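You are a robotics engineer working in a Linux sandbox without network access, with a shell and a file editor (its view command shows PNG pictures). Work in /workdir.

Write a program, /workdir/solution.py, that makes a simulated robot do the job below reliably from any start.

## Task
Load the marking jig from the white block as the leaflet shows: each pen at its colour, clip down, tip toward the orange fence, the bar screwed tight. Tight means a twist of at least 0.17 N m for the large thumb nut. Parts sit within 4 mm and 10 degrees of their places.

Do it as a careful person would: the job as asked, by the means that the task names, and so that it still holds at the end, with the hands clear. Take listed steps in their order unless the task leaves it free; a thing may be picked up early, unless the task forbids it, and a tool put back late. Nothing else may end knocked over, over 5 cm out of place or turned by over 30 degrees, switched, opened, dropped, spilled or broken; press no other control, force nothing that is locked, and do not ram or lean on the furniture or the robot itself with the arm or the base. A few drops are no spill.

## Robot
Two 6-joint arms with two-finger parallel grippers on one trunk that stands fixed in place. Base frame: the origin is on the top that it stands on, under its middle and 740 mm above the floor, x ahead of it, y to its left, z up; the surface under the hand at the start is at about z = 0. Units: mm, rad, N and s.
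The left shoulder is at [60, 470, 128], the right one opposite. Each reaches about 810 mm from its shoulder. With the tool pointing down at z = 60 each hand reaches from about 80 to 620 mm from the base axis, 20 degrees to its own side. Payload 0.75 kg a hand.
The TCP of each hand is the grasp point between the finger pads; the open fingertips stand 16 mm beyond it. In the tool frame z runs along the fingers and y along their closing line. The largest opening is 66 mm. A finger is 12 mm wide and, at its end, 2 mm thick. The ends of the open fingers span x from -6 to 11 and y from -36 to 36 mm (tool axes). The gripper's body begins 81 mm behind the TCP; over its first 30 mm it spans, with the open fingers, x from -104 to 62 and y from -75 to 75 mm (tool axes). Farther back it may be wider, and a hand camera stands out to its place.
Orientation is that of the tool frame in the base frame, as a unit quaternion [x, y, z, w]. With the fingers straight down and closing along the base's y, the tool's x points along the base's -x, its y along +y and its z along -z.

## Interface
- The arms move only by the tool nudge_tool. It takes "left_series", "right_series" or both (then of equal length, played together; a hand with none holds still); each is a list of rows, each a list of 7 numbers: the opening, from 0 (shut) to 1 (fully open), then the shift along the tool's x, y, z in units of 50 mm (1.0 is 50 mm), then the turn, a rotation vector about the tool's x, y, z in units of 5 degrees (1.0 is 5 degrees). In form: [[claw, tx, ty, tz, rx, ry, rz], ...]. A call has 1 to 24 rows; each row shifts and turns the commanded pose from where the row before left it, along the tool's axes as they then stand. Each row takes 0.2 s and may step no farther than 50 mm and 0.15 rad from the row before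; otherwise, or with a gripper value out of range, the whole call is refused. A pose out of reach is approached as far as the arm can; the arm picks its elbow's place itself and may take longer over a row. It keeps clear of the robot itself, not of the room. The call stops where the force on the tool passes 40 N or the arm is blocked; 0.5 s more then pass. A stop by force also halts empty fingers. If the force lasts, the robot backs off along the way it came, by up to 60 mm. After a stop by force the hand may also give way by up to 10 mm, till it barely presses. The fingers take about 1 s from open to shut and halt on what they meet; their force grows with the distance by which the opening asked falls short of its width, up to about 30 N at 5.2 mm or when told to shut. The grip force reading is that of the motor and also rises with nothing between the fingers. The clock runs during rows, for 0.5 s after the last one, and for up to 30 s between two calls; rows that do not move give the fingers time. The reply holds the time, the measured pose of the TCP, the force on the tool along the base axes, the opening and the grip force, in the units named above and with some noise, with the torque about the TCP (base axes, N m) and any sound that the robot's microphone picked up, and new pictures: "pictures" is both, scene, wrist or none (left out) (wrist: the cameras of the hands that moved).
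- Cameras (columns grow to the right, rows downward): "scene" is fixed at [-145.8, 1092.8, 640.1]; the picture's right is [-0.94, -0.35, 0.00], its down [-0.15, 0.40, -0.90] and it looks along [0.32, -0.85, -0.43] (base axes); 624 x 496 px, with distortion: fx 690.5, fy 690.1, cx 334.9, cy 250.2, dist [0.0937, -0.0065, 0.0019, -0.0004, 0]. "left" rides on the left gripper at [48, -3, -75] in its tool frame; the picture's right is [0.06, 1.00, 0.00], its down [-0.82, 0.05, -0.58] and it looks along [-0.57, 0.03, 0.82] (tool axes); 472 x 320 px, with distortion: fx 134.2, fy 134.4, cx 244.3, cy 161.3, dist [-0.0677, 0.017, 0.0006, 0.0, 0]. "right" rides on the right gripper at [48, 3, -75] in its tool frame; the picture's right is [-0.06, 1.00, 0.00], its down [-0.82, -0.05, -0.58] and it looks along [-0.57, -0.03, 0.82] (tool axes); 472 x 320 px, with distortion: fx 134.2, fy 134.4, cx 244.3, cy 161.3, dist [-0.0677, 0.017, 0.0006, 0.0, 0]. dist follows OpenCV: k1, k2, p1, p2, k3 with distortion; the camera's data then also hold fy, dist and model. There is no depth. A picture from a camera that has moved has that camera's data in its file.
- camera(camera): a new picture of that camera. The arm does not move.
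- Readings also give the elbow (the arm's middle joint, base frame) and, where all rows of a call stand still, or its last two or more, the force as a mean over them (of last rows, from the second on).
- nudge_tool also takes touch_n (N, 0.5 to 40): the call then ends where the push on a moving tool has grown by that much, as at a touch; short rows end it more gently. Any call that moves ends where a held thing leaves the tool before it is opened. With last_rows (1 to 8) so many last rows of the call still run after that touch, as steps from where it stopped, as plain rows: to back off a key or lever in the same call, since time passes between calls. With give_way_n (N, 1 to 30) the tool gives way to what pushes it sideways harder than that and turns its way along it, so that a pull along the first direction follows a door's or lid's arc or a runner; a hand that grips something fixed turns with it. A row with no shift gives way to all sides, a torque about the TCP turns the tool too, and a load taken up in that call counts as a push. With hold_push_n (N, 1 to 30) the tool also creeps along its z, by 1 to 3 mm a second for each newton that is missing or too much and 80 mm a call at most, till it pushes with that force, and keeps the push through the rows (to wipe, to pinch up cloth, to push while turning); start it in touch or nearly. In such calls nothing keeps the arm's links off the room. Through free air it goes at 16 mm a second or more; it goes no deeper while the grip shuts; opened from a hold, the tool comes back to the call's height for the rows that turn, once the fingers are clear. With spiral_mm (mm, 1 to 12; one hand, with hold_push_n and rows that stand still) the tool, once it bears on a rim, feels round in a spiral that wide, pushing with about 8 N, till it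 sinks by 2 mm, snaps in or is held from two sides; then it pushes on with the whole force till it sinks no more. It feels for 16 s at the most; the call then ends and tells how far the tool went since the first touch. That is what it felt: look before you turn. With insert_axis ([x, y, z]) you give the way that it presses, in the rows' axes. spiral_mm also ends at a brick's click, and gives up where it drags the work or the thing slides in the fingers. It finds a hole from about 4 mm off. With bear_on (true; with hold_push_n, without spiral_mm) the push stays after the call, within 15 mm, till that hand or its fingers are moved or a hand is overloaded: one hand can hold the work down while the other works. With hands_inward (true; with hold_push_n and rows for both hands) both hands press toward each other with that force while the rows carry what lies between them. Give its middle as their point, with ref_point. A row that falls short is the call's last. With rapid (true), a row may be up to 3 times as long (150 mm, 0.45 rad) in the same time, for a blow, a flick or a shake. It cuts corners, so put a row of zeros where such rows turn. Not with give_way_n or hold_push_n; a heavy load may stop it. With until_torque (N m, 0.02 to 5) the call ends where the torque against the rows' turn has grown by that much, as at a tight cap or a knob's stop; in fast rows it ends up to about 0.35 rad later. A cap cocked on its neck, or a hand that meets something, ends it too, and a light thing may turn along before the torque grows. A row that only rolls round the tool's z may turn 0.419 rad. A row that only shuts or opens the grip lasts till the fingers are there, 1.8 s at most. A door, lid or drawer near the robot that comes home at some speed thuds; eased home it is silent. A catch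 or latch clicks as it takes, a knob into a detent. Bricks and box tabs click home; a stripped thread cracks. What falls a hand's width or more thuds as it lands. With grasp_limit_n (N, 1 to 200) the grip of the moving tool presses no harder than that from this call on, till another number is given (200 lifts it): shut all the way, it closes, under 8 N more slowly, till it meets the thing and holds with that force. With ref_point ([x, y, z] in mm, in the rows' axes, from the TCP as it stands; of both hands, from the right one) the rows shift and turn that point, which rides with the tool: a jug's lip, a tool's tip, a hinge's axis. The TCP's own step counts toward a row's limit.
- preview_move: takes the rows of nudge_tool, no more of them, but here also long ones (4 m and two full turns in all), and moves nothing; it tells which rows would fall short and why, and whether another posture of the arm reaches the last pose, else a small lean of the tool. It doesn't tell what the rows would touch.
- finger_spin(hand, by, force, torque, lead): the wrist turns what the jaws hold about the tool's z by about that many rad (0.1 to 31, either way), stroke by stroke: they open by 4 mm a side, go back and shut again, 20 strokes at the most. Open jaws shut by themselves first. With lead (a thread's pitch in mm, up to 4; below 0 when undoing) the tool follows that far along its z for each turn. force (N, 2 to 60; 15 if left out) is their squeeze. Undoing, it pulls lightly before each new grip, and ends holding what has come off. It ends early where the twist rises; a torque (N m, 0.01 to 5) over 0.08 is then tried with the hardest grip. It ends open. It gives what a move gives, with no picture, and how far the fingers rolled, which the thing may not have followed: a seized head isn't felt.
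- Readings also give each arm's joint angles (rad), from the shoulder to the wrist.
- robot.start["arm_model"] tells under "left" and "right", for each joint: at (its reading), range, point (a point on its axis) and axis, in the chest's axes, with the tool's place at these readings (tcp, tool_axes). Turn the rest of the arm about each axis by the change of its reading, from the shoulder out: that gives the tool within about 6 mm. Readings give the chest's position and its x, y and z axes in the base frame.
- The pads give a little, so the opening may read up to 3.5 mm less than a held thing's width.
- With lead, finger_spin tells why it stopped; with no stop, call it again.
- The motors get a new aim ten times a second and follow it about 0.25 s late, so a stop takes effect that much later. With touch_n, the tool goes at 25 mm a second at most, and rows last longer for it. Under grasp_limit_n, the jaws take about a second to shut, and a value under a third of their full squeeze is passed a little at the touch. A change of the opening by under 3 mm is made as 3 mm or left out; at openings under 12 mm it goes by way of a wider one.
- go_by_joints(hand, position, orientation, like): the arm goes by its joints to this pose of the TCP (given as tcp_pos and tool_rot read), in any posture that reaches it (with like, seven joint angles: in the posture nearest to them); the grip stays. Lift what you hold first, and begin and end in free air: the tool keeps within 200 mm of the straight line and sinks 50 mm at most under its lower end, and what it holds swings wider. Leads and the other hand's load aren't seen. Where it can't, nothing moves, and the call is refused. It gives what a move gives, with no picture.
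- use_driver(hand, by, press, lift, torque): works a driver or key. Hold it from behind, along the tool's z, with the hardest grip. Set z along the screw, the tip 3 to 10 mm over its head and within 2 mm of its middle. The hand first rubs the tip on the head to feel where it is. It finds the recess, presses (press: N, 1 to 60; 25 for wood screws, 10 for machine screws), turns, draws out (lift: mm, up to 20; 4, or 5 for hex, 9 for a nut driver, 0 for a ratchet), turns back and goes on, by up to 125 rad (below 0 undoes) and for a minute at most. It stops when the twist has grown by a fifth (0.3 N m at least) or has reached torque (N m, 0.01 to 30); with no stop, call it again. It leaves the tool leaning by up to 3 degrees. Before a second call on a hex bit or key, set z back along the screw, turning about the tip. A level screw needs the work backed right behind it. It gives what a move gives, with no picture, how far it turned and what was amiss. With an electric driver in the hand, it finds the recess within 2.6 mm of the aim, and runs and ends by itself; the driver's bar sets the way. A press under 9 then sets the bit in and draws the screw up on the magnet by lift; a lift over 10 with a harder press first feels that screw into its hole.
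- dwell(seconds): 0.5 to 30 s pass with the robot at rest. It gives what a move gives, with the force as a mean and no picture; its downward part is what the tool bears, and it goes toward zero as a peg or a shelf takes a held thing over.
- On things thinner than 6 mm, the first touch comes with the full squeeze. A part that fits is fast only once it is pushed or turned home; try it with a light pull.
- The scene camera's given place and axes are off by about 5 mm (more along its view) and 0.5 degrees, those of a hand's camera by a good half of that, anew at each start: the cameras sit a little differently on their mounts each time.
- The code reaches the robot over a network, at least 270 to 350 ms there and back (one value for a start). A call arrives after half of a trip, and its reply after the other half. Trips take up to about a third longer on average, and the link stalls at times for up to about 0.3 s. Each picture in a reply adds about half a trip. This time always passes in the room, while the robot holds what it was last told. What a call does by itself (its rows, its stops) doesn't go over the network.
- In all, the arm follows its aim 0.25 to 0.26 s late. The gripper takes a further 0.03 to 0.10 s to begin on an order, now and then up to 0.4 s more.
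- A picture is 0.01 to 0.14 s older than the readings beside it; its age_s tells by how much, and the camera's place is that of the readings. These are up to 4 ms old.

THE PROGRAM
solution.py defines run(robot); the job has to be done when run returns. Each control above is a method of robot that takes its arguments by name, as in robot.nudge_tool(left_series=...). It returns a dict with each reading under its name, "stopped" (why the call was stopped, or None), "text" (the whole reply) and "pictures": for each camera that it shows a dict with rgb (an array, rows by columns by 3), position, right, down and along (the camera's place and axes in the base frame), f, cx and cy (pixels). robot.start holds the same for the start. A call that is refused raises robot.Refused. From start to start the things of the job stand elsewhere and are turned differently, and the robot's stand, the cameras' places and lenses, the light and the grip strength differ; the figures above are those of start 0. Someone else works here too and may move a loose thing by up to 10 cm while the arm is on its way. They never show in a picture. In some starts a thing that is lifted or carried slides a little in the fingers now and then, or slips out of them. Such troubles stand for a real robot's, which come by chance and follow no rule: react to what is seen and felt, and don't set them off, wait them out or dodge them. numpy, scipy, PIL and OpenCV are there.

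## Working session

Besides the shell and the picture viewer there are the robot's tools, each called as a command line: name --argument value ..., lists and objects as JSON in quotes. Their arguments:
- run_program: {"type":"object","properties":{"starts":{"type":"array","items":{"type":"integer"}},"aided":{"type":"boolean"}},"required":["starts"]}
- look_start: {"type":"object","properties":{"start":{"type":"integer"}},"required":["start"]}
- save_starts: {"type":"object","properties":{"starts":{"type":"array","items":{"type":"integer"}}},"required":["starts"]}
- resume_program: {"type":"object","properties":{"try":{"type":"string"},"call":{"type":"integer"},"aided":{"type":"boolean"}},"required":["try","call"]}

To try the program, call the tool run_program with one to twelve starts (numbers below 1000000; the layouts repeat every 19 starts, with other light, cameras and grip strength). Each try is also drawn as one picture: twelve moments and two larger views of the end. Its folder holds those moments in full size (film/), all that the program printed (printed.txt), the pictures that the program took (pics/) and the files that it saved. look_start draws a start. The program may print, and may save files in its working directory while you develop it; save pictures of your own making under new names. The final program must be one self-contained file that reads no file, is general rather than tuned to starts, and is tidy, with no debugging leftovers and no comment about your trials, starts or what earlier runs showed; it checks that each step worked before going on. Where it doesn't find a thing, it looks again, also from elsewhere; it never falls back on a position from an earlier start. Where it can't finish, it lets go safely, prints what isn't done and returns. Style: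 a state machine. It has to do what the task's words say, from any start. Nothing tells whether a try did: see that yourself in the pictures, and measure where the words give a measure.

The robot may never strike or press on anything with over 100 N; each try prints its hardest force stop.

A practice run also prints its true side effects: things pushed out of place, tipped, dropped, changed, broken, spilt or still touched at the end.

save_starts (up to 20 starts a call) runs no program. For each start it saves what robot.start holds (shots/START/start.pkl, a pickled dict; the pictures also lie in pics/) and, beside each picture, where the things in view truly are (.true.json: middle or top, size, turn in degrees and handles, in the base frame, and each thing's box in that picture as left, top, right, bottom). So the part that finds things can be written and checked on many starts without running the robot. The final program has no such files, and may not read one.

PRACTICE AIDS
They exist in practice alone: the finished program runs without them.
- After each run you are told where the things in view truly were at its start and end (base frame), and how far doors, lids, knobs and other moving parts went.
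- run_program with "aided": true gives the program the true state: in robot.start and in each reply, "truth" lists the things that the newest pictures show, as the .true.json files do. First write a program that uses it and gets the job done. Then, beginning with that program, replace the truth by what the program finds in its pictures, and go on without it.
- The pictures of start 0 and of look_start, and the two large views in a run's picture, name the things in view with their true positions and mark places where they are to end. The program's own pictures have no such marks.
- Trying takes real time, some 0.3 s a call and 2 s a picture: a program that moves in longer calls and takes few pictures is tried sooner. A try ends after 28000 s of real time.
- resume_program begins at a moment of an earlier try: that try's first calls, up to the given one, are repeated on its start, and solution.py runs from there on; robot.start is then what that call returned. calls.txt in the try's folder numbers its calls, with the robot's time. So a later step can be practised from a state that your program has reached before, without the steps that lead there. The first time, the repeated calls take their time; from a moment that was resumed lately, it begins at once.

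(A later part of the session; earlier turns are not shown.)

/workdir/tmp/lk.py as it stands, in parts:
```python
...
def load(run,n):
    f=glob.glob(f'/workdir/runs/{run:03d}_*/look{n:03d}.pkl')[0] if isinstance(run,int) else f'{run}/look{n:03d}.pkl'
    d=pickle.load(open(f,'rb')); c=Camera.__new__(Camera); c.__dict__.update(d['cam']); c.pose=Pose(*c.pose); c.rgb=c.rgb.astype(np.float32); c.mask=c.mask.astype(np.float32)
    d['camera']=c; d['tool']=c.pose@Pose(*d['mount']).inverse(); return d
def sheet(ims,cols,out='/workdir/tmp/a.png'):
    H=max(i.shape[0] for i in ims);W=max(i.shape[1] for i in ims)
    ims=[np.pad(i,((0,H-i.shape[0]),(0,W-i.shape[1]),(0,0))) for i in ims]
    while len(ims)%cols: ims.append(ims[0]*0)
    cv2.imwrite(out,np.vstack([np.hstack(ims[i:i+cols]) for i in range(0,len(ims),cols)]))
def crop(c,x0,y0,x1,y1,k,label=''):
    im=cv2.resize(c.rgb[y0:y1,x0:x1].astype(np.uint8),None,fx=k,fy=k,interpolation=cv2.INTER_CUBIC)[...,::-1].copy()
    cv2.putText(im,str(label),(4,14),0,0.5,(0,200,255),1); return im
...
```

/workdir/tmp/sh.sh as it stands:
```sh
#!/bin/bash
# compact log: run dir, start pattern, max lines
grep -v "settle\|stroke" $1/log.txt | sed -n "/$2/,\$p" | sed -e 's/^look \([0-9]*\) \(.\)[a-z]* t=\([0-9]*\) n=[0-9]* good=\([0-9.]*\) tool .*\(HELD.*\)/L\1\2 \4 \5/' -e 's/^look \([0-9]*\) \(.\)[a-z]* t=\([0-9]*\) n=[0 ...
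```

```bash
cd /workdir; tmp/sh.sh runs/035_start101 "== lay_bar" 120; grep survey runs/035_start101/log.txt
```

```text
== lay_bar t 820.3 |L88r 0.84 HELD bar [ 0.62 -0.85 -0.06] tilt 0 yaw -90.0|L89r 0.90 HELD bar [ 1.21 -1.26 2.62] tilt 0 yaw -90.0| watch [-0.07 -0. -0.15 0.82 -0.01 -0.36] 0.76 at [345.47 -1.42 68.19]|L90l 0.56| watch 2.5 0.48 at [345.16 1.05 67.79]| bar height -1.4 [2.2, 0.9, 4.4]|L91r 0.86| bar seat [ 0.02 0.14 1.11 0.5 -0. -0.02] 89 0.7
== lift_nut t 852.9 |L92r 0.89| nut plan [ 230.37 -295.65 12.5 ] [ 0.1 -0.99 0. ] right False [ 0. 0. -1.] [-0.1 0.99 0. ] 44|L93r 0.98|lift_nut: the right fingers shut to 0.0 mm instead of 23.3
== recover t 877.4 |recover: the right hand finds no clear way to [ 250. -350. 300.]
== recover t 896.0 
== lift_nut t 905.9 |L94r 0.91| nut plan [ 238.76 -299.23 12.6 ] [-0.03 1. 0. ] right False [ 0.02 -0.71 -0.71] [-0.02 0.71 -0.71] 44|L95r 0.93|lift_nut: the right fingers shut to 0.0 mm instead of 23.3
== recover t 926.2 |recover: the right hand finds no clear way to [ 250. -350. 300.]
== recover t 948.2 
== lift_nut t 958.9 |L96r 0.92| nut plan [ 248.64 -299.21 12.6 ] [-0.03 -1. 0. ] right False [ 0. 0. -1.] [-0.03 -1. 0. ] 44|L97r 0.87|lift_nut: the right fingers shut to 0.0 mm instead of 23.3
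== recover t 977.0 |recover: the right hand finds no clear way to [ 250. -350. 300.]
== recover t 995.6 
== lift_nut t 1005.3 |L98r 0.91| nut plan [ 254.97 -299.81 12.6 ] [0.03 1. 0. ] right False [-0.02 -0.71 -0.71] [ 0.02 0.71 -0.71] 44|L99r 0.99|lift_nut: the right fingers shut to 0.0 mm instead of 23.3
== recover t 1024.6 |recover: the right hand finds no clear way to [ 250. -350. 300.]
== recover t 1052.0 
== lift_nut t 1062.6 |L100r 0.90| nut plan [ 264.85 -299.51 12.6 ] [-0.03 -1. 0. ] right False [ 0. 0. -1.] [-0.03 -1. 0. ] 44|L101r 0.92|lift_nut: the right fingers shut to 0.0 mm instead of 23.3
== recover t 1080.7 |recover: the right hand finds no clear way to [ 250. -350. 300.]
== give_up t 1100.9 |Not done: the right nut, the left nut|
== survey t 40.5 calls 20 cpu 14 
   survey [('nut', array([ 242., -184.,    8.])), ('nut', array([ 153., -278.,    8.])), ('nut', array([ 232., -286.,    8.])), ('nut', array([ 475., -285.,    8.])), ('bar', array([467.,  -4.,  21.]))] [505.46  62.56   0.58]
```

```bash
cd /workdir; cat src/d_sight.py
```

```text
# ----------------------------------------------------------------------------- seeing the loose things

class Plan:
    """A picture laid flat on a level plane, as balanced colours in cells that run along x and y."""

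    def __init__(self, camera, z, xs, ys, cell):
        self.cell = cell
        self.points = np.stack(np.meshgrid(np.arange(*xs, cell), np.arange(*ys, cell), [z], indexing="ij"), -1)[:, :, 0]
        colours, self.visible = camera.read(camera.project(self.points))
        self.colours = np.maximum(colours / balanced(camera), 0.01).astype(np.float32)
        self.glare = np.clip((colours[..., 1] - 232) / 15, 0, 1)

    def mean(self, values, inner, outer):
        """Mean of the values in a ring about each cell."""
        steps = np.arange(-int(outer / self.cell), int(outer / self.cell) + 1) * self.cell
        radii = np.hypot(steps[:, None], steps)
        ring = ((radii >= inner) & (radii <= outer)).astype(np.float32)
        return cv2.filter2D(values.astype(np.float32), -1, ring / ring.sum())

    def roundness(self, values, radius):
        """For each cell, the share of a circle about it across which the values rise outwards."""
        slopes = np.array(np.gradient(cv2.GaussianBlur(values, None, 0.4 / self.cell), self.cell))
        slopes /= np.hypot(np.linalg.norm(slopes, axis=0), 0.03)
        steps = np.arange(-int(radius / self.cell) - 3, int(radius / self.cell) + 4) * self.cell
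        outward = np.array(np.meshgrid(steps, steps, indexing="ij")) / radius
        ring = np.abs(np.linalg.norm(outward, axis=0) - 1) * radius < 0.4
        return sum(cv2.filter2D(slope, -1, part * ring / ring.sum()) for slope, part in zip(slopes, outward))

    def stripe(self, values, length, width):
        """Score and pose (y along it) of the stripe of this size that stands out most from what lies around it."""
        size = int(np.hypot(*values.shape))
        middle, best = np.array(values.shape) / 2, (-np.inf, None)
        signed = ((values - 0.3) * self.visible).astype(np.float32)
        for yaw in np.arange(-90, 90, 2) * DEG:
            axes = turn(Z * yaw)[:2, :2]
            warp = np.c_[axes, middle - axes @ (size / 2, size / 2)][::-1][:, [1, 0, 2]]
            turned = cv2.warpAffine(signed, warp, (size, size), flags=cv2.INTER_LINEAR | cv2.WARP_INVERSE_MAP)
            inside, around = (cv2.blur(turned, (int(length / self.cell + more) | 1, int(width / self.cell + more) | 1))
                              for more in (0, 8))
            score = 1.7 * inside - around
            cell = np.array(np.unravel_index(score.argmax(), score.shape))
            if score.max() > best[0]:
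                offset = (middle + axes @ (cell - size / 2)) * self.cell
                best = score.max(), Pose(self.points[0, 0] + np.r_[offset, 0], turn(Z * yaw))
        return best

    def sketch(self, eye, prisms):
        """The colours that these prisms should give, painted from the lowest to the highest."""
        colours = np.ones_like(self.colours)
        for prism in sorted(prisms, key=lambda prism: prism.corners[:, 2].max()):
            flat = eye + (prism.corners - eye) * (eye - self.points[0, 0])[2] / np.maximum(eye[2] - prism.corners[:, 2:], 10)
            cells = ((flat - self.points[0, 0])[:, 1::-1] / self.cell).round().astype(np.int32)
            cv2.fillConvexPoly(colours, cv2.convexHull(cells), np.divide(PAINT[prism.paint], PAINT["table"]).tolist())
        return colours


def colour_name(colour, dark):
    """Name of a balanced colour; one without a tint is black below this brightness."""
    r, g, b = colour / (colour.max() + 0.15)
    strengths = dict(red=r - max(g, b), green=g - max(r, b), blue=b - max(r, g))
    name = max(strengths, key=strengths.get)
    return name if strengths[name] > 0.15 else "black" if colour.mean() < dark else "grey"


def plain_colour(camera, solids, points, dark):
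    """Name of the colour at those points that are in plain view; None if they are few."""
    colours, visible = camera.read(camera.project(points))
    sight = points - camera.pose.p
    clear = (visible > 0) & (solids.cast(camera.pose.p, unit(sight))[0] > np.linalg.norm(sight, axis=1) - 4)
    return colour_name(np.median(colours[clear], 0) / balanced(camera), dark) if clear.sum() >= 10 else None


def strip_colour(camera, solids, slot):
    points = np.array([(STRIP_X + dx, SLOT_Y[slot] + dy, PLATE_TOP) for dx in (-3, 0, 3) for dy in (-5, -2, 2, 5)])
    return plain_colour(camera, solids, points, 0.6)


def barrel_colour(camera, solids, hole):
    front = unit((camera.pose.p - HOLES[hole]) * (1, 1, 0))
    points = np.array([HOLES[hole] + Z * z + 5.4 * front + side * np.cross(Z, front)
                       for z in range(56, 126, 3) for side in (-2, 0, 2)])
    return plain_colour(camera, solids, points, 0.42)


def hole_is_empty(camera, hole):
    """Whether a view from right above shows the dark inside of this hole."""
    points = np.array([HOLES[hole] + Z * BLOCK_TOP + radius * heading(angle) for radius in (1, 2.5, 4) for angle in range(12)])
    return np.percentile((camera.read(camera.project(points))[0] / balanced(camera)).mean(-1), 80) < 0.35


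def leaning(hole, top, z):
    """The point at this height on the axis of the pen in this hole, whose top has this middle."""
    foot = HOLES[hole] + Z * PEN_PIVOT_Z
    return foot + (top - foot) * (z - PEN_PIVOT_Z) / (top[2] - PEN_PIVOT_Z)


def pen_top(camera, hole):
    """How round a standing pen's top shows from right above, and its middle."""
    x, y, _ = HOLES[hole]
    plan = Plan(camera, PEN_SHOULDER_Z, (x - 18, x + 18), (y - 18, y + 18), 0.25)
    score = plan.roundness(plan.colours.mean(-1), PEN_RADIUS) * (np.linalg.norm(plan.points[..., :2] - (x, y), axis=-1) < 9)
    return score.max(), plan.points[np.unravel_index(score.argmax(), score.shape)]


def clip_signs(camera, middle):
    """For each degree about this point of a pen's axis, how much a narrow clip darkens the block behind it."""
    rings = np.array([[middle + radius * heading(angle * DEG) for angle in range(360)] for radius in np.arange(7.2, 9.4, 0.3)])
    shades = gaussian_filter1d(camera.read(camera.project(rings))[0].mean(2), 3, mode="wrap") + 1
    return (np.minimum(np.roll(shades, 18, 1), np.roll(shades, -18, 1)) / shades - 1).mean(0)


def rough_nuts(camera):
    """Places of the brass-coloured spots of a nut's size, the clearest first."""
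    plan = Plan(camera, 12, (-60, 505), (-420, 420), 2.0)
    r, g, b = np.moveaxis(plan.colours, -1, 0)
    hue = (g - b) / np.maximum(r - b, 0.01)
    brass = (r - b > 0.3 * r) & (r > 0.25) & (hue > 0.58) & (hue < 1.2) & (plan.visible > 0)
    below = camera.pose.p + (plan.points - camera.pose.p) * camera.pose.p[2] / (camera.pose.p[2] - 12)
    on_tape = brass & (np.abs(below[..., 1] - np.mean(TAPE_Y)) < 12)
    if on_tape.any():
        brass &= ~on_tape | (hue < max(np.median(hue[on_tape]), 0.8) - 0.05)
    score, places = plan.mean(brass, 0, 12), []
    while score.max() > 0.55:
        place = plan.points[np.unravel_index(score.argmax(), score.shape)]
        distances = np.linalg.norm(plan.points - place, axis=-1)
        places.append(plan.points[brass & (distances < 17)].mean(0))
        score[distances < 24] = 0
    return places


def nut_plan(camera, top):
    """The level plane about a nut's top, how yellow it is in each cell, and the cells near its middle."""
    plan = Plan(camera, top[2], (top[0] - 27, top[0] + 27), (top[1] - 27, top[1] + 27), 0.3)
    r, _, b = np.moveaxis(plan.colours, -1, 0)
    return plan, np.clip(((r - b) / r - 0.08) / 0.3, 0, 1), np.linalg.norm(plan.points - top, axis=-1) < 10


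def nut_hole(camera, top):
    """Middle of the hole in a nut whose top is near this point and at its height; None if it does not show.

    The top may mirror the lamp, so glare counts as brass."""
    plan, yellow, near = nut_plan(camera, top)
    chroma = plan.colours[..., 0] - plan.colours[..., 2] * (1 - 0.55 * plan.glare)
    brass = (plan.mean(np.maximum(yellow, plan.glare), 5, 10) > 0.7) & (plan.mean(yellow, 0, 16) > 0.1)
    sure = near & brass & (plan.roundness(chroma, 3.1) > 0.55)
    depth = sure * (1 - plan.mean(chroma, 0, 3.1) / np.maximum(plan.mean(chroma, 4, 6), 0.05))
    return plan.points[depth > 0.9 * depth.max()].mean(0) if depth.max() > 0.15 else None


def nut_is_flipped(camera, hole):
    """Whether a slanted view shows the narrow collar about this hole, rather than the wide head."""
    plan, yellow, _ = nut_plan(camera, hole)
    rim = np.linalg.norm(plan.points - hole - 10.9 * unit((hole - camera.pose.p) * (1, 1, 0)), axis=-1) < 0.8
    print("   rim", np.maximum(yellow, plan.glare)[rim].mean().round(2))
    return np.maximum(yellow, plan.glare)[rim].mean() < 0.6


def nut_on_stud(camera, stud):
    """Height of the middle of the nut on this stud, from where a slanted view shows its hole; None if there is none."""
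    hole = nut_hole(camera, stud + Z * (NUT_HALF + (NUT_STARTED_Z + NUT_HOME_Z) / 2))
    if hole is None:
        return None
    sight = (hole - camera.pose.p) / np.linalg.norm((hole - camera.pose.p)[:2])
    top = hole + sight * ((stud - hole)[:2] @ sight[:2])
    return top[2] - NUT_HALF if np.linalg.norm((top - stud)[:2]) < 1.8 else None


def nut_from_above(camera, place, solids):
    """Pose of the nut near this place: upright if its hole shows, else on its side by the step of its outline."""
    floor = np.median(solids.heights(place + 5 * np.array([0 * X, X, -X, Y, -Y])))
    top = camera.pose.p + (place - camera.pose.p) * (floor + 15 - camera.pose.p[2]) / (place - camera.pose.p)[2]
    hole = nut_hole(camera, top)
    if hole is not None:
        return Pose(hole - Z * NUT_HALF)
    plan, yellow, near = nut_plan(camera, top)
    offsets, best = plan.points[35:-34, 35:-34] - top, (0.15, None)
    for angle in np.arange(0, 360, 4) * DEG:
        along, across = offsets @ heading(angle), np.abs(offsets @ heading(angle + np.pi / 2))
        shape = ((np.abs(along) < 7.5) & (across < np.where(along > -3.5, 12.5, 8.3))).astype(np.float32)
        score = near * cv2.filter2D(yellow - 0.6, -1, shape / shape.sum())
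        if score.max() > best[0]:
            middle = plan.points[np.unravel_index(score.argmax(), score.shape)] - Z * 2.5
            best = score.max(), Pose.from_axes(middle, Z, heading(angle))
    return best[1]


def rough_bar(camera, prisms, z):
    """Score and pose of the long dark stripe at about this height that the known prisms explain least."""
    plan = Plan(camera, z, (130, 560), (-440, 330), 3.0)
    known = cv2.erode(plan.sketch(camera.pose.p, prisms).max(-1), np.ones((3, 3))) < 0.65
    return plan.stripe(np.clip((0.52 - plan.colours.max(-1)) / 0.15, 0, np.where(known, 0.35, 1)), 320, 20)


def at_rest(pose, solids, length, radius):
    """The pose of a rod (y along it) with the height and slope at which it lies on what is under it."""
    steps = np.linspace(-length / 2, length / 2, 80)
    heights = np.max([solids.heights(pose.outer(steps[:, None] * Y + side * X)) for side in (-4, 0, 4)], 0)
    slope = min(np.linspace(-0.5, 0.5, 201), key=lambda slope: (heights - slope * steps).max() + abs(slope))
    return rod_frame(np.r_[pose.p[:2], (heights - slope * steps).max() + radius], pose.R[:, 1] * (1, 1, 0) + Z * slope)


def bar_at_rest(pose, solids):
    return at_rest(pose, solids, 316, 10) @ ON_EDGE if on_edge(pose) else at_rest(pose, solids, 316, BAR_HALF)


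def locate_bar(camera, guesses, others, lengthways=4.0):
    """Pose of the bar where it lies, from the guess that fits best; None if it is not there."""
    solids, best = Solids(others), (0.55, None)
    for pose in guesses:
        for share, reach in ((1, 16), (0.4, 8)):
            pose = bar_at_rest(pose, solids)
            prior = own_spread(along_bar(pose), (4 * share, lengthways * share, 0.5), (0.2, 0.2, 1.5 * share))
            pose, match = locate_thing(camera, BAR, pose, others, prior, reach)
        print("   bar", pose.p, on_edge(pose), match.count, round(match.good, 2))
        if match.count > 30 and match.good > best[0]:
            best = match.good + 0.05, bar_at_rest(pose, solids)
    return best[1]


def bar_on_studs(camera, seat, others):
    """Whether the bar lies flat at this pose."""
    pose, match = locate_thing(camera, BAR, seat, others, spread((1, 1, 3), (1, 1, 0.5)), 10)
    print("   bar seat", pose.minus(seat) / [1, 1, 1, DEG, DEG, DEG], match.count, round(match.good, 2))
    return match.good > 0.35 and (np.abs(pose.minus(seat)) < (2, 2.5, 5.5, 2 * DEG, 1, DEG)).all()


def bar_shift(camera, pose, span):
    """How far along itself the bar lies from this pose, by the hole and end next to the camera; None if they do not show."""
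    way = np.sign(pose.inner(camera.pose.p)[1])
    across, along = np.meshgrid(np.arange(-7.5, 7.6, 0.5), np.arange(-22, 19, 0.5))
    radii = np.hypot(across, along)
    body, hole, beyond = (radii > 5) & (along < 11), radii < 2.8, along > 14.5
    best = 0.8, None
    for shift in np.arange(-span, span + 0.1, 0.5):
        points = np.stack([across, way * (BAR_HOLE + along) + shift, np.full_like(along, BAR_HALF)], -1)
        colours, visible = camera.read(camera.project(pose.outer(points)))
        own = np.median(colours[body], 0)
        unlike = np.minimum(np.abs(colours - own).max(-1) / (0.4 * own.mean() + 1), 1)
        score = unlike[hole].mean() + unlike[beyond].mean() - 3 * unlike[body].mean()
        if visible.all() and score > best[0]:
            best = score, shift
    return best[1]


def own_spread(pose, shift, angle):
    """Covariance of a pose from deviations along and about its own axes."""
    axes = np.kron(np.eye(2), pose.R)
    return axes @ spread(shift, angle) @ axes.T


def facing(camera, pose):
    """The pen's pose rolled so that its x axis points away from the camera."""
    return Pose.from_axes(pose.p, pose.p - camera.pose.p, pose.R[:, 2])


def pen_edges(camera, pose, colour):
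    """The outline of a pen, the ends of its barrel and the dots on its back."""
    rows = []       # point, direction, and 1 or -1 where it gets brighter towards the tip or the button
    for (z0, r0), (z1, r1), count in (((-54, 5.9), (8, 5.9), 16), ((8, 5.7), (49, 5.7), 12),
                                      ((53, 4.9), (68, 1.8), 10), ((-68, 2.7), (-62, 2.7), 3)):
        rows += [(0, side * r, z, 0, side * (r1 - r0), z1 - z0, 0) for side in (1, -1)
                 for z, r in np.linspace((z0, r0), (z1, r1), count)]
    ends = 4 if colour == "grey" else 16
    for z, radius, width, count, sign in ((50.5, 5.7, 0.7, ends, 1), (-55.7, 5.9, 0.7, ends, -1),
                                          (70.3, 0.5, 1, 4, 0), (-70, 2.7, 0.5, 4, 0)):
        rows += [(-radius * np.cos(a), radius * np.sin(a), z, np.sin(a), np.cos(a), 0, sign) for a in np.linspace(-width, width, count)]
    rows += [(-5.9, 0, z - 2 * sign, 0, 1, 0, sign) for z in 11.1 + 10.3 * np.arange(4) for sign in (1, -1)]
    rows, pose = np.array(rows), facing(camera, pose)
    edges = Edges(camera, pose.outer(rows[:, :3]), rows[:, 3:6] @ pose.R.T)
    forward = ((camera.project(edges.points + pose.R[:, 2]) - edges.pixels) * edges.across).sum(1)
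    edges.contrast = (np.sign(forward) * rows[:, 6])[:, None] * np.ones(3)
    return edges.subset(camera.read(edges.pixels)[1] > 0)


def fit_pen(camera, start, colour, shift, angle, reach):
    """Corrects a pen's pose within these deviations: away from the camera, sideways and lengthways."""
    def view(step, _):
        return pen_edges(camera, start.nudged(step), colour), start.nudged(step).p

    match = Match(view, own_spread(facing(camera, start), shift, (*angle, 0.01)), reach)
    return start.nudged(match.step), match


def locate_pen(camera, pose, colour, across, along, pitch):
    """Corrects a pen's place and direction, searching first sideways and then lengthways."""
    depth, fits = 0.3 * along, []
    for side in (pose, fit_pen(camera, pose, colour, (0.1, across, 0.1), (across, 0.1), 12)[0]):
        for start in (side, fit_pen(camera, side, colour, (depth, 0.2, along), (0.2, pitch), 24)[0]):
            fits.append(fit_pen(camera, start, colour, (depth, across, along), (across, pitch), 0))
    return max(fits, key=lambda fit: fit[1].good - 0.02 * np.linalg.norm(fit[0].p - pose.p) / along)


def locate_held_pen(camera, pose, colour, outward, sure):
    """Corrects the pose of a pen that may have slid in the fingers: most likely outward, else, unless sure, in any way."""
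    starts = [pose.moved(outward * slide) for slide in (0, 3.5)]
    if not sure:
        starts += [(facing(camera, pose) @ Pose(along * Z, turn(Y * pitch * DEG))).moved(outward * slide)
                   for slide in (-4, 1, 6) for along in (-6, 0, 6) for pitch in (-7, 0, 7)]
    fits = [fit_pen(camera, start, colour, (2, 0.4, 2), (0.4, 1 if sure else 2.5), reach) for start in starts for reach in (0, 12)]
    return max(fits, key=lambda fit: fit[1].good - 0.008 * np.linalg.norm(fit[0].p - pose.p))


def pen_in_slot(camera, slot, colour):
    """Pose of the pen at this slot (None if none shows), and whether it lies deep in it."""
    pose, match = locate_pen(camera, lying(slot), colour, 1.5, 3, 1)
    miss = pose.minus(lying(slot))
    print("   seat", slot, miss / [1, 1, 1, DEG, DEG, DEG], round(match.good, 2), colour, lying_colour(camera, pose))
    if match.good < 0.55:
        return None, False
    return pose, (np.abs(miss) < (3.4, 1.6, 2.8, 1, 2.2 * DEG, 1.4 * DEG)).all()


def pen_likeness(plan, sketch, colour):
    """How much each cell looks like a pen of this colour that the sketch does not explain, from 0 to 1."""
    near, shade, expected = np.ones((5, 5)), plan.colours.max(-1), sketch.max(-1)
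    low, high = cv2.erode(expected, near), cv2.dilate(expected, near)
    plain = np.clip((0.3 - np.ptp(plan.colours, axis=-1) / (shade + 0.15)) / 0.1, 0, 1)
    if colour == "black":
        return plain * np.clip((np.minimum(0.42 * low, 0.36) - cv2.erode(shade, near[:2, :2])) / 0.08, 0, 1)
    if colour == "grey":
        bright = (shade - 0.55) / 0.1 * np.where(high < 0.7, 1, 0.4)
        ribbed = (0.88 - cv2.erode(shade, near) / cv2.dilate(shade, near)) / 0.2 * (high - low < 0.05)
        return plain * np.clip(np.where(expected < 0.7, bright * (low > 0.48), ribbed * (shade > 0.45)), 0, 1)
    return tints(plan.colours)[colour] * (cv2.dilate(tints(sketch)[colour], near) < 0.1)


def rough_pens(camera, prisms, colour, middle, span):
    """Scores and poses (y along them) of the stripes that may be a stray pen of this colour, the clearest first."""
    plan = Plan(camera, 20, (middle[0] - span, min(middle[0] + span, 505)), (max(middle[1] - span, -360), middle[1] + span), 1.5)
    values, stripes = pen_likeness(plan, plan.sketch(camera.pose.p, prisms), colour).astype(np.float32), []
    values -= cv2.morphologyEx(values, cv2.MORPH_OPEN, np.ones((14, 14)))
    while len(stripes) < 3:
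        score, pose = plan.stripe(values, 110, 10)
        print("   stripe", round(score, 2), pose.p, round(np.arctan2(*pose.R[1::-1, 1]) / DEG))
        if score < 0.18:
            break
        stripes.append((score, pose))
        values[(np.abs(pose.inner(plan.points)[..., :2]) < (12, 75)).all(-1)] = 0
    return stripes


def find_pen(camera, stripe, colour, solids):
    """How well a pen fits about along this stripe, whichever way it points, and its pose."""
    fits = []
    for way in (Y, -Y):
        pose = at_rest(stripe, solids, 116, PEN_RADIUS) @ Pose.from_axes((0, 0, 0), -Z, way)
        for across, along, pitch in ((4, 12, 4), (1.5, 4, 2)):
            pose, match = locate_pen(camera, pose, colour, across, along, pitch)
        fits.append((match.good * (match.count > 60), pose))
    good, pose = max(fits, key=lambda fit: fit[0])
    print("   pen", colour, [round(g, 2) for g, _ in fits], pose.p, pose.R[:, 2], lying_colour(camera, pose))
    return good, pose


def lying_colour(camera, pose):
    points = facing(camera, pose).outer([(-5.5, side, z) for z in range(-48, 5, 4) for side in (-3.5, -2, 2, 3.5)])
    colours, visible = camera.read(camera.project(points))
    return colour_name(np.median(colours[visible > 0], 0) / balanced(camera), 0.42) if visible.sum() >= 10 else None


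def locate_easel(camera, others):
    """Pose of the leaflet's easel, by the outline of the bright sheet; None if that is not clear."""
    camera = copy.copy(camera)
    for prism in others + [box((300, 478), (-140, 140), (15, 16), "white"), box((300, 456), (205, 305), (47, 48), "white")]:
        camera.hide_prism(prism, 2)
    corners = np.array([(0, -210, 1), (0, 210, 1), (193, 210, 265), (193, -210, 265), (0, -210, 1)])
    points = np.vstack([np.linspace(a, b, 42)[1:-1] for a, b in zip(corners, corners[1:])])
    directions = np.repeat(np.diff(corners, axis=0), 40, 0)

    def fit(start):
        def view(step, _):
            pose = start.nudged(step)
            edges = Edges(camera, pose.outer(points), directions @ pose.R.T)
            inward = camera.project(pose.outer(0.99 * points + 0.01 * points.mean(0))) - edges.pixels
            edges.contrast = np.sign((inward * edges.across).sum(1))[:, None] * np.array([1, 0.8, -0.3])
            return edges.subset(camera.read(edges.pixels)[1] > 0), pose.p

        match = Match(view, spread((14, 30, 1), (0.3, 0.5, 3)), 30)
        return start.nudged(match.step), match

    fits = [fit(Pose((505, y, 0))) for y in (-20, 20, 60, 100, 140)]
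    pose, match = max(fits, key=lambda found: (found[1].good - 0.5) * found[1].count)
    return pose if match.good > 0.6 and match.count > 25 else None
```

```bash
cd /workdir; cat tmp/lk.py; head -30 runs/035_start101/log.txt | cut -c1-200; python3 tmp/lk.py 035_start101 0,0,472,320 2 2 6 7 92 93
```

```text
import sys; sys.path.insert(0,'/workdir')
from lib import *
import glob
def load(run,n):
    f=glob.glob(f'/workdir/runs/{run:03d}_*/look{n:03d}.pkl')[0] if isinstance(run,int) else f'{run}/look{n:03d}.pkl'
    d=pickle.load(open(f,'rb')); c=Camera.__new__(Camera); c.__dict__.update(d['cam']); c.pose=Pose(*c.pose); c.rgb=c.rgb.astype(np.float32); c.mask=c.mask.astype(np.float32)
    d['camera']=c; d['tool']=c.pose@Pose(*d['mount']).inverse(); return d
def sheet(ims,cols,out='/workdir/tmp/a.png'):
    H=max(i.shape[0] for i in ims);W=max(i.shape[1] for i in ims)
    ims=[np.pad(i,((0,H-i.shape[0]),(0,W-i.shape[1]),(0,0))) for i in ims]
    while len(ims)%cols: ims.append(ims[0]*0)
    cv2.imwrite(out,np.vstack([np.hstack(ims[i:i+cols]) for i in range(0,len(ims),cols)]))
def crop(c,x0,y0,x1,y1,k,label=''):
    im=cv2.resize(c.rgb[y0:y1,x0:x1].astype(np.uint8),None,fx=k,fy=k,interpolation=cv2.INTER_CUBIC)[...,::-1].copy()
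    cv2.putText(im,str(label),(4,14),0,0.5,(0,200,255),1); return im
if __name__=='__main__':
    run=int(sys.argv[1]); x0,y0,x1,y1=map(int,sys.argv[2].split(',')); k=float(sys.argv[3]); cols=int(sys.argv[4])
    sheet([crop(load(run,int(n))['camera'],x0,y0,x1,y1,k,n) for n in sys.argv[5:]],cols)
== wake_up t 0.0 calls 0 cpu 1 
== find_station t 2.1 calls 2 cpu 1 
look 1 right t=6 n=437 good=0.85 tool [ 4.1  1.  -0.2] [-3.3 -4.  -2. ] 
look 2 left t=8 n=470 good=0.84 tool [1.9 4.9 1.4] [-0.1  1.6 -2.3] 
== read_strip t 7.8 calls 6 cpu 11 
look 3 left t=26 n=679 good=0.86 tool [ 3.6 -1.8 -1.1] [ 0.3 -0.1 -0. ] 
look 4 left t=30 n=638 good=0.88 tool [ 0.1 -0.2  0.1] [ 0.  -0.1  0. ] 
== read_block t 29.9 calls 14 cpu 13 
look 5 left t=37 n=202 good=0.70 tool [-1.6 -1.6 -0.8] [-0.4 -0.3 -0. ] 
look 6 left t=40 n=203 good=0.75 tool [ 0.2 -0.1 -0. ] [-0.   0.2 -0. ] 
   colours ['blue', 'blue', 'blue', 'red', 'red', 'green', 'green', 'black', 'grey', 'grey'] dict_values([['red', 'red'], ['blue', 'blue'], ['black'], ['blue', 'blue'], ['green', 'green'], ['blue', 'b
== survey t 40.5 calls 20 cpu 14 
look 7 right t=51 n=311 good=0.77 tool [-1.7  4.8  0.2] [-0.2  0.5  0. ] 
look 8 right t=56 n=428 good=0.77 tool [1.1 0.1 1.3] [0.  0.2 0. ] 
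look 9 left t=64 n=528 good=0.76 tool [ 0.5 -0.5  0.5] [ 0.1 -0.1  0. ] 
look 10 left t=69 n=317 good=0.80 tool [-0.5  0.1 -0.4] [-0.2 -0.   0.1] 
   bar [466.69  -4.24  21.22] False 127 0.94
   survey [('nut', array([ 242., -184.,    8.])), ('nut', array([ 153., -278.,    8.])), ('nut', array([ 232., -286.,    8.])), ('nut', array([ 475., -285.,    8.])), ('bar', array([467.,  -4.,  21.])
== turn_pen t 69.4 calls 36 cpu 19 2
look 11 left t=76 n=458 good=0.91 tool [ 0.3 -0.2  0.7] [-0.1  0.   0. ] 
   top 5 166 0.58 0.02 [  0.25   0.25 134.  ] 0.98
look 12 left t=97 n=458 good=0.91 tool [ 0.1 -0.1 -0.2] [0. 0. 0.] 
   top 5 273 1.0 0.04 [ -0.25   1.25 134.  ] 0.98
== lift_pen t 97.3 calls 49 cpu 20 2
look 13 left t=106 n=189 good=0.79 tool [-0.7 -3.6 -1.8] [-1.  -0.2  0.1] 
look 14 left t=111 n=132 good=0.80 tool [-0.6  0.8  0.5] [ 0.   0.2 -0.1] 
== lay_pen t 114.6 calls 56 cpu 22 2
look 15 left t=121 n=701 good=0.88 tool [-1.7  0.2 -0.7] [ 0.5 -0.1 -0. ] HELD pen [-2.38 -0.79  2.91] tilt 89 yaw -7.0
   hold [ 0.49 -0.    1.69] -0.5 0.87
      settle [ 0.8 -0.8  1.9] -> [ 0.2  0.8 -0.1] [ 0.2  0.1 -0.1]Traceback (most recent call last):
  File "/workdir/tmp/lk.py", line 17, in <module>
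    run=int(sys.argv[1]); x0,y0,x1,y1=map(int,sys.argv[2].split(',')); k=float(sys.argv[3]); cols=int(sys.argv[4])
ValueError: invalid literal for int() with base 10: '035_start101'
```

```bash
cd /workdir; cat src/b_station.py
```

```text
# ----------------------------------------------------------------------------- the station

COLOURS = ("blue", "red", "green", "grey", "black")     # in the order in which the leaflet loads them
PLATE_TOP = 11.8
SLOT_Y = 117.0 - 26.0 * np.arange(10)
STRIP_X = 220.2
WALL_X, FENCE_X = 239.1, 384.3
STUDS = {"left": np.array([347.1, 147.0, 0]), "right": np.array([347.1, -147.0, 0])}
STUD_SHOULDER, STUD_TOP = 34.0, 58.0
BLOCK_TOP = 47.6
HOLES = [np.array([261.0 + 42 * column, y, 0]) for y in (231.0, 279.0) for column in range(5)]
PEN_RADIUS, PEN_HALF = 5.9, 70.0
PEN_STANDING_Z, PEN_LYING_Z = 76.0, 27.4
PEN_SHOULDER_Z, PEN_CLIP_Z, PEN_PIVOT_Z = 134.0, 122.0, 28.0
BAR_SEAT, BAR_REST = np.array([347.1, 0, 41.0]), np.array([460.0, 0, 15.6])
ON_EDGE = rotation(Y, 90 * DEG)
BAR_HALF, BAR_HOLE, NUT_HALF = 5.8, 147.0, 7.5
NUT_STARTED_Z, NUT_HOME_Z = 60.5, 54.7
TAPE_Y = (-307.4, -292.0)


def fixtures():
    """The table with its tape, the jig, the block, the bar's rest and the nuts' tray."""
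    parts = [box((-300, 900), (-900, 560), (-5, 0), "table", "none"),
             box((209.7, 396.7), (-159.5, 159.5), (0, PLATE_TOP), "plate"),
             box((233.3, WALL_X), (-130.5, 130.5), (PLATE_TOP, 29.2), "white"),
             box((FENCE_X, 392.2), (-130.5, 130.5), (PLATE_TOP, 34), "orange"),
             box((211, 229.5), (-130.3, 130.3), (PLATE_TOP, PLATE_TOP + 0.2), "white", "top"),
             box((235.1, 455.2), (209.8, 300.1), (0, BLOCK_TOP), "white"),
             box((40, 500), TAPE_Y, (0, 0.1), "yellow", "top"),
             box((245.3, 354.9), (-239.6, -200.1), (0, 7.7), "white"),
             box((438.1, 481.9), (-129.8, 129.8), (0, 5.5), "white")]
    parts += [box((438.1, 481.9), (y - 5.8, y + 5.8), (5.5, 15.6), "white") for y in (110, -110)]
    parts += [post(x, -220, 2.2, (7.7, 20), "steel", "none", 6) for x in (270, 330)]
    tooth = np.array([(-11, PLATE_TOP), (-11, 22.1), (-4.1, 29.1), (4.1, 29.1), (11, 22.1), (11, PLATE_TOP)])
    half_tooth = np.vstack([tooth[:3], [(0.9, 29.1), (0.9, PLATE_TOP)]])
    outlines = [tooth + (y - 13, 0) for y in SLOT_Y[:-1]]
    outlines += [(half_tooth + (130, 0)) * (side, 1) for side in (1, -1)]
    for near, far in ((269.2, 283.2), (341.0, 353.1)):
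        parts += [Prism([(near, y, z) for y, z in outline], X * (far - near), "white") for outline in outlines]
    for x, y, _ in STUDS.values():
        parts.append(post(x, y, 6.8, (PLATE_TOP, STUD_SHOULDER), "steel"))
        parts.append(post(x, y, 3, (STUD_SHOULDER, STUD_TOP), "steel", "none", 8))
        parts += [post(screw, np.sign(y) * 148, 4.9, (PLATE_TOP, 14), "black", sides=10) for screw in (225.2, 382.1)]
    return parts


def pen_shape(colour):
    """A pen about its middle, with z towards its tip and x towards its clip."""
    return [post(0, 0, PEN_RADIUS, (-55.7, 50.5), colour), post(0, 0, 2.7, (-PEN_HALF, -58.7), "chrome", sides=6),
            post(0, 0, 5.6, (-58.7, -55.7), "chrome", "none", 8), post(0, 0, 5.4, (50.5, PEN_HALF), "chrome", sides=8, taper=0.25)]


# The bar about its middle, with y along it; the nut about its middle, with its collar towards -z.
BAR = [box((-9.8, 9.8), (-159.6, 159.6), (-5.6, 6), "bar")] + [post(0, y, 3.5, (6, 6.1), "hole", "top", 8) for y in (BAR_HOLE, -BAR_HOLE)]
NUT = [post(0, 0, 12.3, (-3.5, 7.5), "brass", sides=16), post(0, 0, 8.3, (-7.5, -3.5), "brass"),
       post(0, 0, 3, (-7.6, 7.6), "hole", sides=8)]
SHAPES = dict(bar=BAR, nut=NUT, pen=pen_shape("grey"), **{colour: pen_shape(colour) for colour in COLOURS})


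def standing(hole, clip):
    """Pose of a pen that stands in this hole with its clip at this heading."""
    return Pose.from_axes(HOLES[hole] + Z * PEN_STANDING_Z, heading(clip), -Z)


def lying(slot):
    """Pose of a pen that lies in this slot as the leaflet shows."""
    return Pose.from_axes((FENCE_X - PEN_HALF - 2.3, SLOT_Y[slot], PEN_LYING_Z), -Z, X)


def along_pen(pose):
    return rod_frame(pose.p, pose.R[:, 2])


def along_bar(pose):
    return rod_frame(pose.p, pose.R[:, 1])


def on_edge(bar):
    return abs(bar.R[2, 2]) < 0.7


def upright(place):
    """Pose of a nut whose collar rests on this place."""
    return Pose(place + Z * NUT_HALF)


def started_nut(side):
    return Pose(STUDS[side] + Z * NUT_STARTED_Z)


def balanced(camera):
    """The camera's colours with the cast taken out, so that the table comes out at 1."""
    bright = camera.rgb[camera.mask > 0]
    bright = bright[bright.sum(1) >= np.percentile(bright.sum(1), 55)]
    return np.median(bright, 0)


def tints(colours):
    """How strongly each balanced colour is orange, blue, red or green, from 0 to 1."""
    r, g, b = np.moveaxis(colours / (colours.max(-1, keepdims=True) + 0.08), -1, 0)
    return {name: np.clip(value, 0, 1) for name, value in dict(
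        orange=np.minimum((g - b - 0.08) * 8, (r - g - 0.2) * 8), blue=(b - np.maximum(r, g) - 0.15) * 6,
        red=np.minimum((r - g - 0.3) * 6, (b - g + 0.16) * 12), green=(g - np.maximum(r, b) - 0.12) * 6).items()}


def rough_station(camera):
    """Pose of the station as this camera has it, by the fence, the dark plate and the coloured strip."""
    cell, middle = 4.0, np.array([305.0, 0, 20])
    steps = np.arange(-110, 111) * cell
    grid = np.stack(np.meshgrid(steps, steps, [0.0], indexing="ij"), -1)[:, :, 0]
    patch = np.s_[68:153, 68:153]
    x, y, _ = np.moveaxis(grid[patch] + middle, -1, 0)
    wanted = [(abs(x - 388) < 8) & (abs(y) < 130), (abs(x - STRIP_X) < 10) & (abs(y) < 130),
              (abs(x - 312) < 24) & (abs(y) < 155) | (abs(x - 254) < 10) & (abs(y) < 155)]
    wanted = [(w / w.sum()).astype(np.float32) for w in wanted]
    white, best = balanced(camera), (-1.0, None)
    for yaw in np.arange(-32, 33, 4) * DEG:
        frame = Pose(middle, turn(Z * yaw))
        colours, visible = camera.read(camera.project(frame.outer(grid)))
        tint = tints(colours / white)
        shade = (colours / white).mean(-1)
        found = [2 * tint["orange"], 1.5 * (tint["blue"] + tint["red"] + tint["green"]),
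                 0.5 * ((shade < 0.75) & (shade > 0.15))]
        score = sum(cv2.matchTemplate((f * visible).astype(np.float32), w, cv2.TM_CCORR) for f, w in zip(found, wanted))
        i, j = np.unravel_index(score.argmax(), score.shape)
        if score[i, j] > best[0]:
            best = score[i, j], frame @ Pose(np.array([i - 68, j - 68, 0]) * cell - middle)
    return best[1]


class Thing:
    """A pen, the bar or a nut. Its seat is ("hole", n), ("slot", n), ("stud", side), ("studs", 0) or None."""

    def __init__(self, kind, pose, colour=None, seat=None):
        self.kind, self.pose, self.colour, self.seat = kind, pose, colour, seat

    def prisms(self, pose=None):
        return [prism.placed(pose or self.pose) for prism in SHAPES[self.colour or self.kind]]


class Station:
    """What is known of the things at the station."""

    def __init__(self):
        self.fixtures = fixtures()
        self.strip = []                     # colour that each slot asks for
        self.things = []                    # loose things whose place is known and that no hand holds
        self.easel = Pose((466, 0, 0))      # foot of the leaflet's easel; until it is seen, as near as it can be

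    def all(self, kind):
        return [thing for thing in self.things if thing.kind == kind]

    def at(self, *seat):
        return next((thing for thing in self.things if thing.seat == seat), None)

    def free_holes(self):
        return [hole for hole in range(len(HOLES)) if not self.at("hole", hole)]

    def fixed(self):
        patches = [box((STRIP_X - 6.8, STRIP_X + 6.8), (y - 9.8, y + 9.8), (PLATE_TOP, PLATE_TOP + 0.3),
                       colour.replace("grey", "table"), "top") for y, colour in zip(SLOT_Y, self.strip)]
        return self.fixtures + patches

    def loose(self, but=None):
        return [prism for thing in self.things if thing is not but for prism in thing.prisms()]

    def prisms(self, but=None):
        return self.fixed() + self.loose(but)

    def obstacles(self, but=None):
        """All that a hand must keep off, with the neighbouring station and both leaflets."""
        wedge = np.array([(0, 0, 0), (204, 0, 280), (330, 0, 0)])
        return self.prisms(but) + [Prism(wedge - Y * 330, Y * 660, "white").placed(self.easel),
                                   Prism(wedge + (485, -380, 0), Y * -500, "white"),
                                   box((222, 440), (-800, -355), (0, 35), "white"),
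                                   box((240, 420), (-800, -377), (0, 110), "white")]

    def locate(self, camera, prior, reach):
        return locate_camera(camera, Solids(self.fixed(), self.loose()).edges, prior, reach)

    def find(self, camera):
        """Locates a camera that knows nothing of where the station stands."""
        camera = camera.at(rough_station(camera).inverse() @ camera.pose)
        orbit = np.eye(6)
        orbit[:3, 3:] = np.cross(np.eye(3), camera.pose.p - (305, 0, 20)).T
        fits = []
        for shift in (0, 20, -20, 40, -40):     # the teeth repeat, so a fit may be a slot off
            seen = camera.at(camera.pose.moved(Y * shift))
            for prior in (spread(7, 3), spread(3, 1.5)):
                seen, match = self.locate(seen, orbit @ prior @ orbit.T, 24)
            fits.append((seen, match))
        return max(fits, key=lambda fit: fit[1].good * fit[1].count ** 0.25)
```

```bash
cd /workdir; python3 tmp/lk.py 35 0,0,472,320 2 2 7 8 92 93 2>&1 | tail -3; cat > tmp/lk2.py <<'E'
import sys; sys.path.insert(0,'/workdir/tmp')
from lk import *
run=sys.argv[1]; x0,y0,x1,y1=map(int,sys.argv[2].split(',')); k=float(sys.argv[3]); cols=int(sys.argv[4])
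sheet([crop(load('/workdir/runs/'+run,int(n))['camera'],x0,y0,x1,y1,k,n) for n in sys.argv[5:]],cols)
E
python3 tmp/lk2.py 035_start101 0,0,472,320 2 2 7 8 92 93
```

```text
(no output)
```

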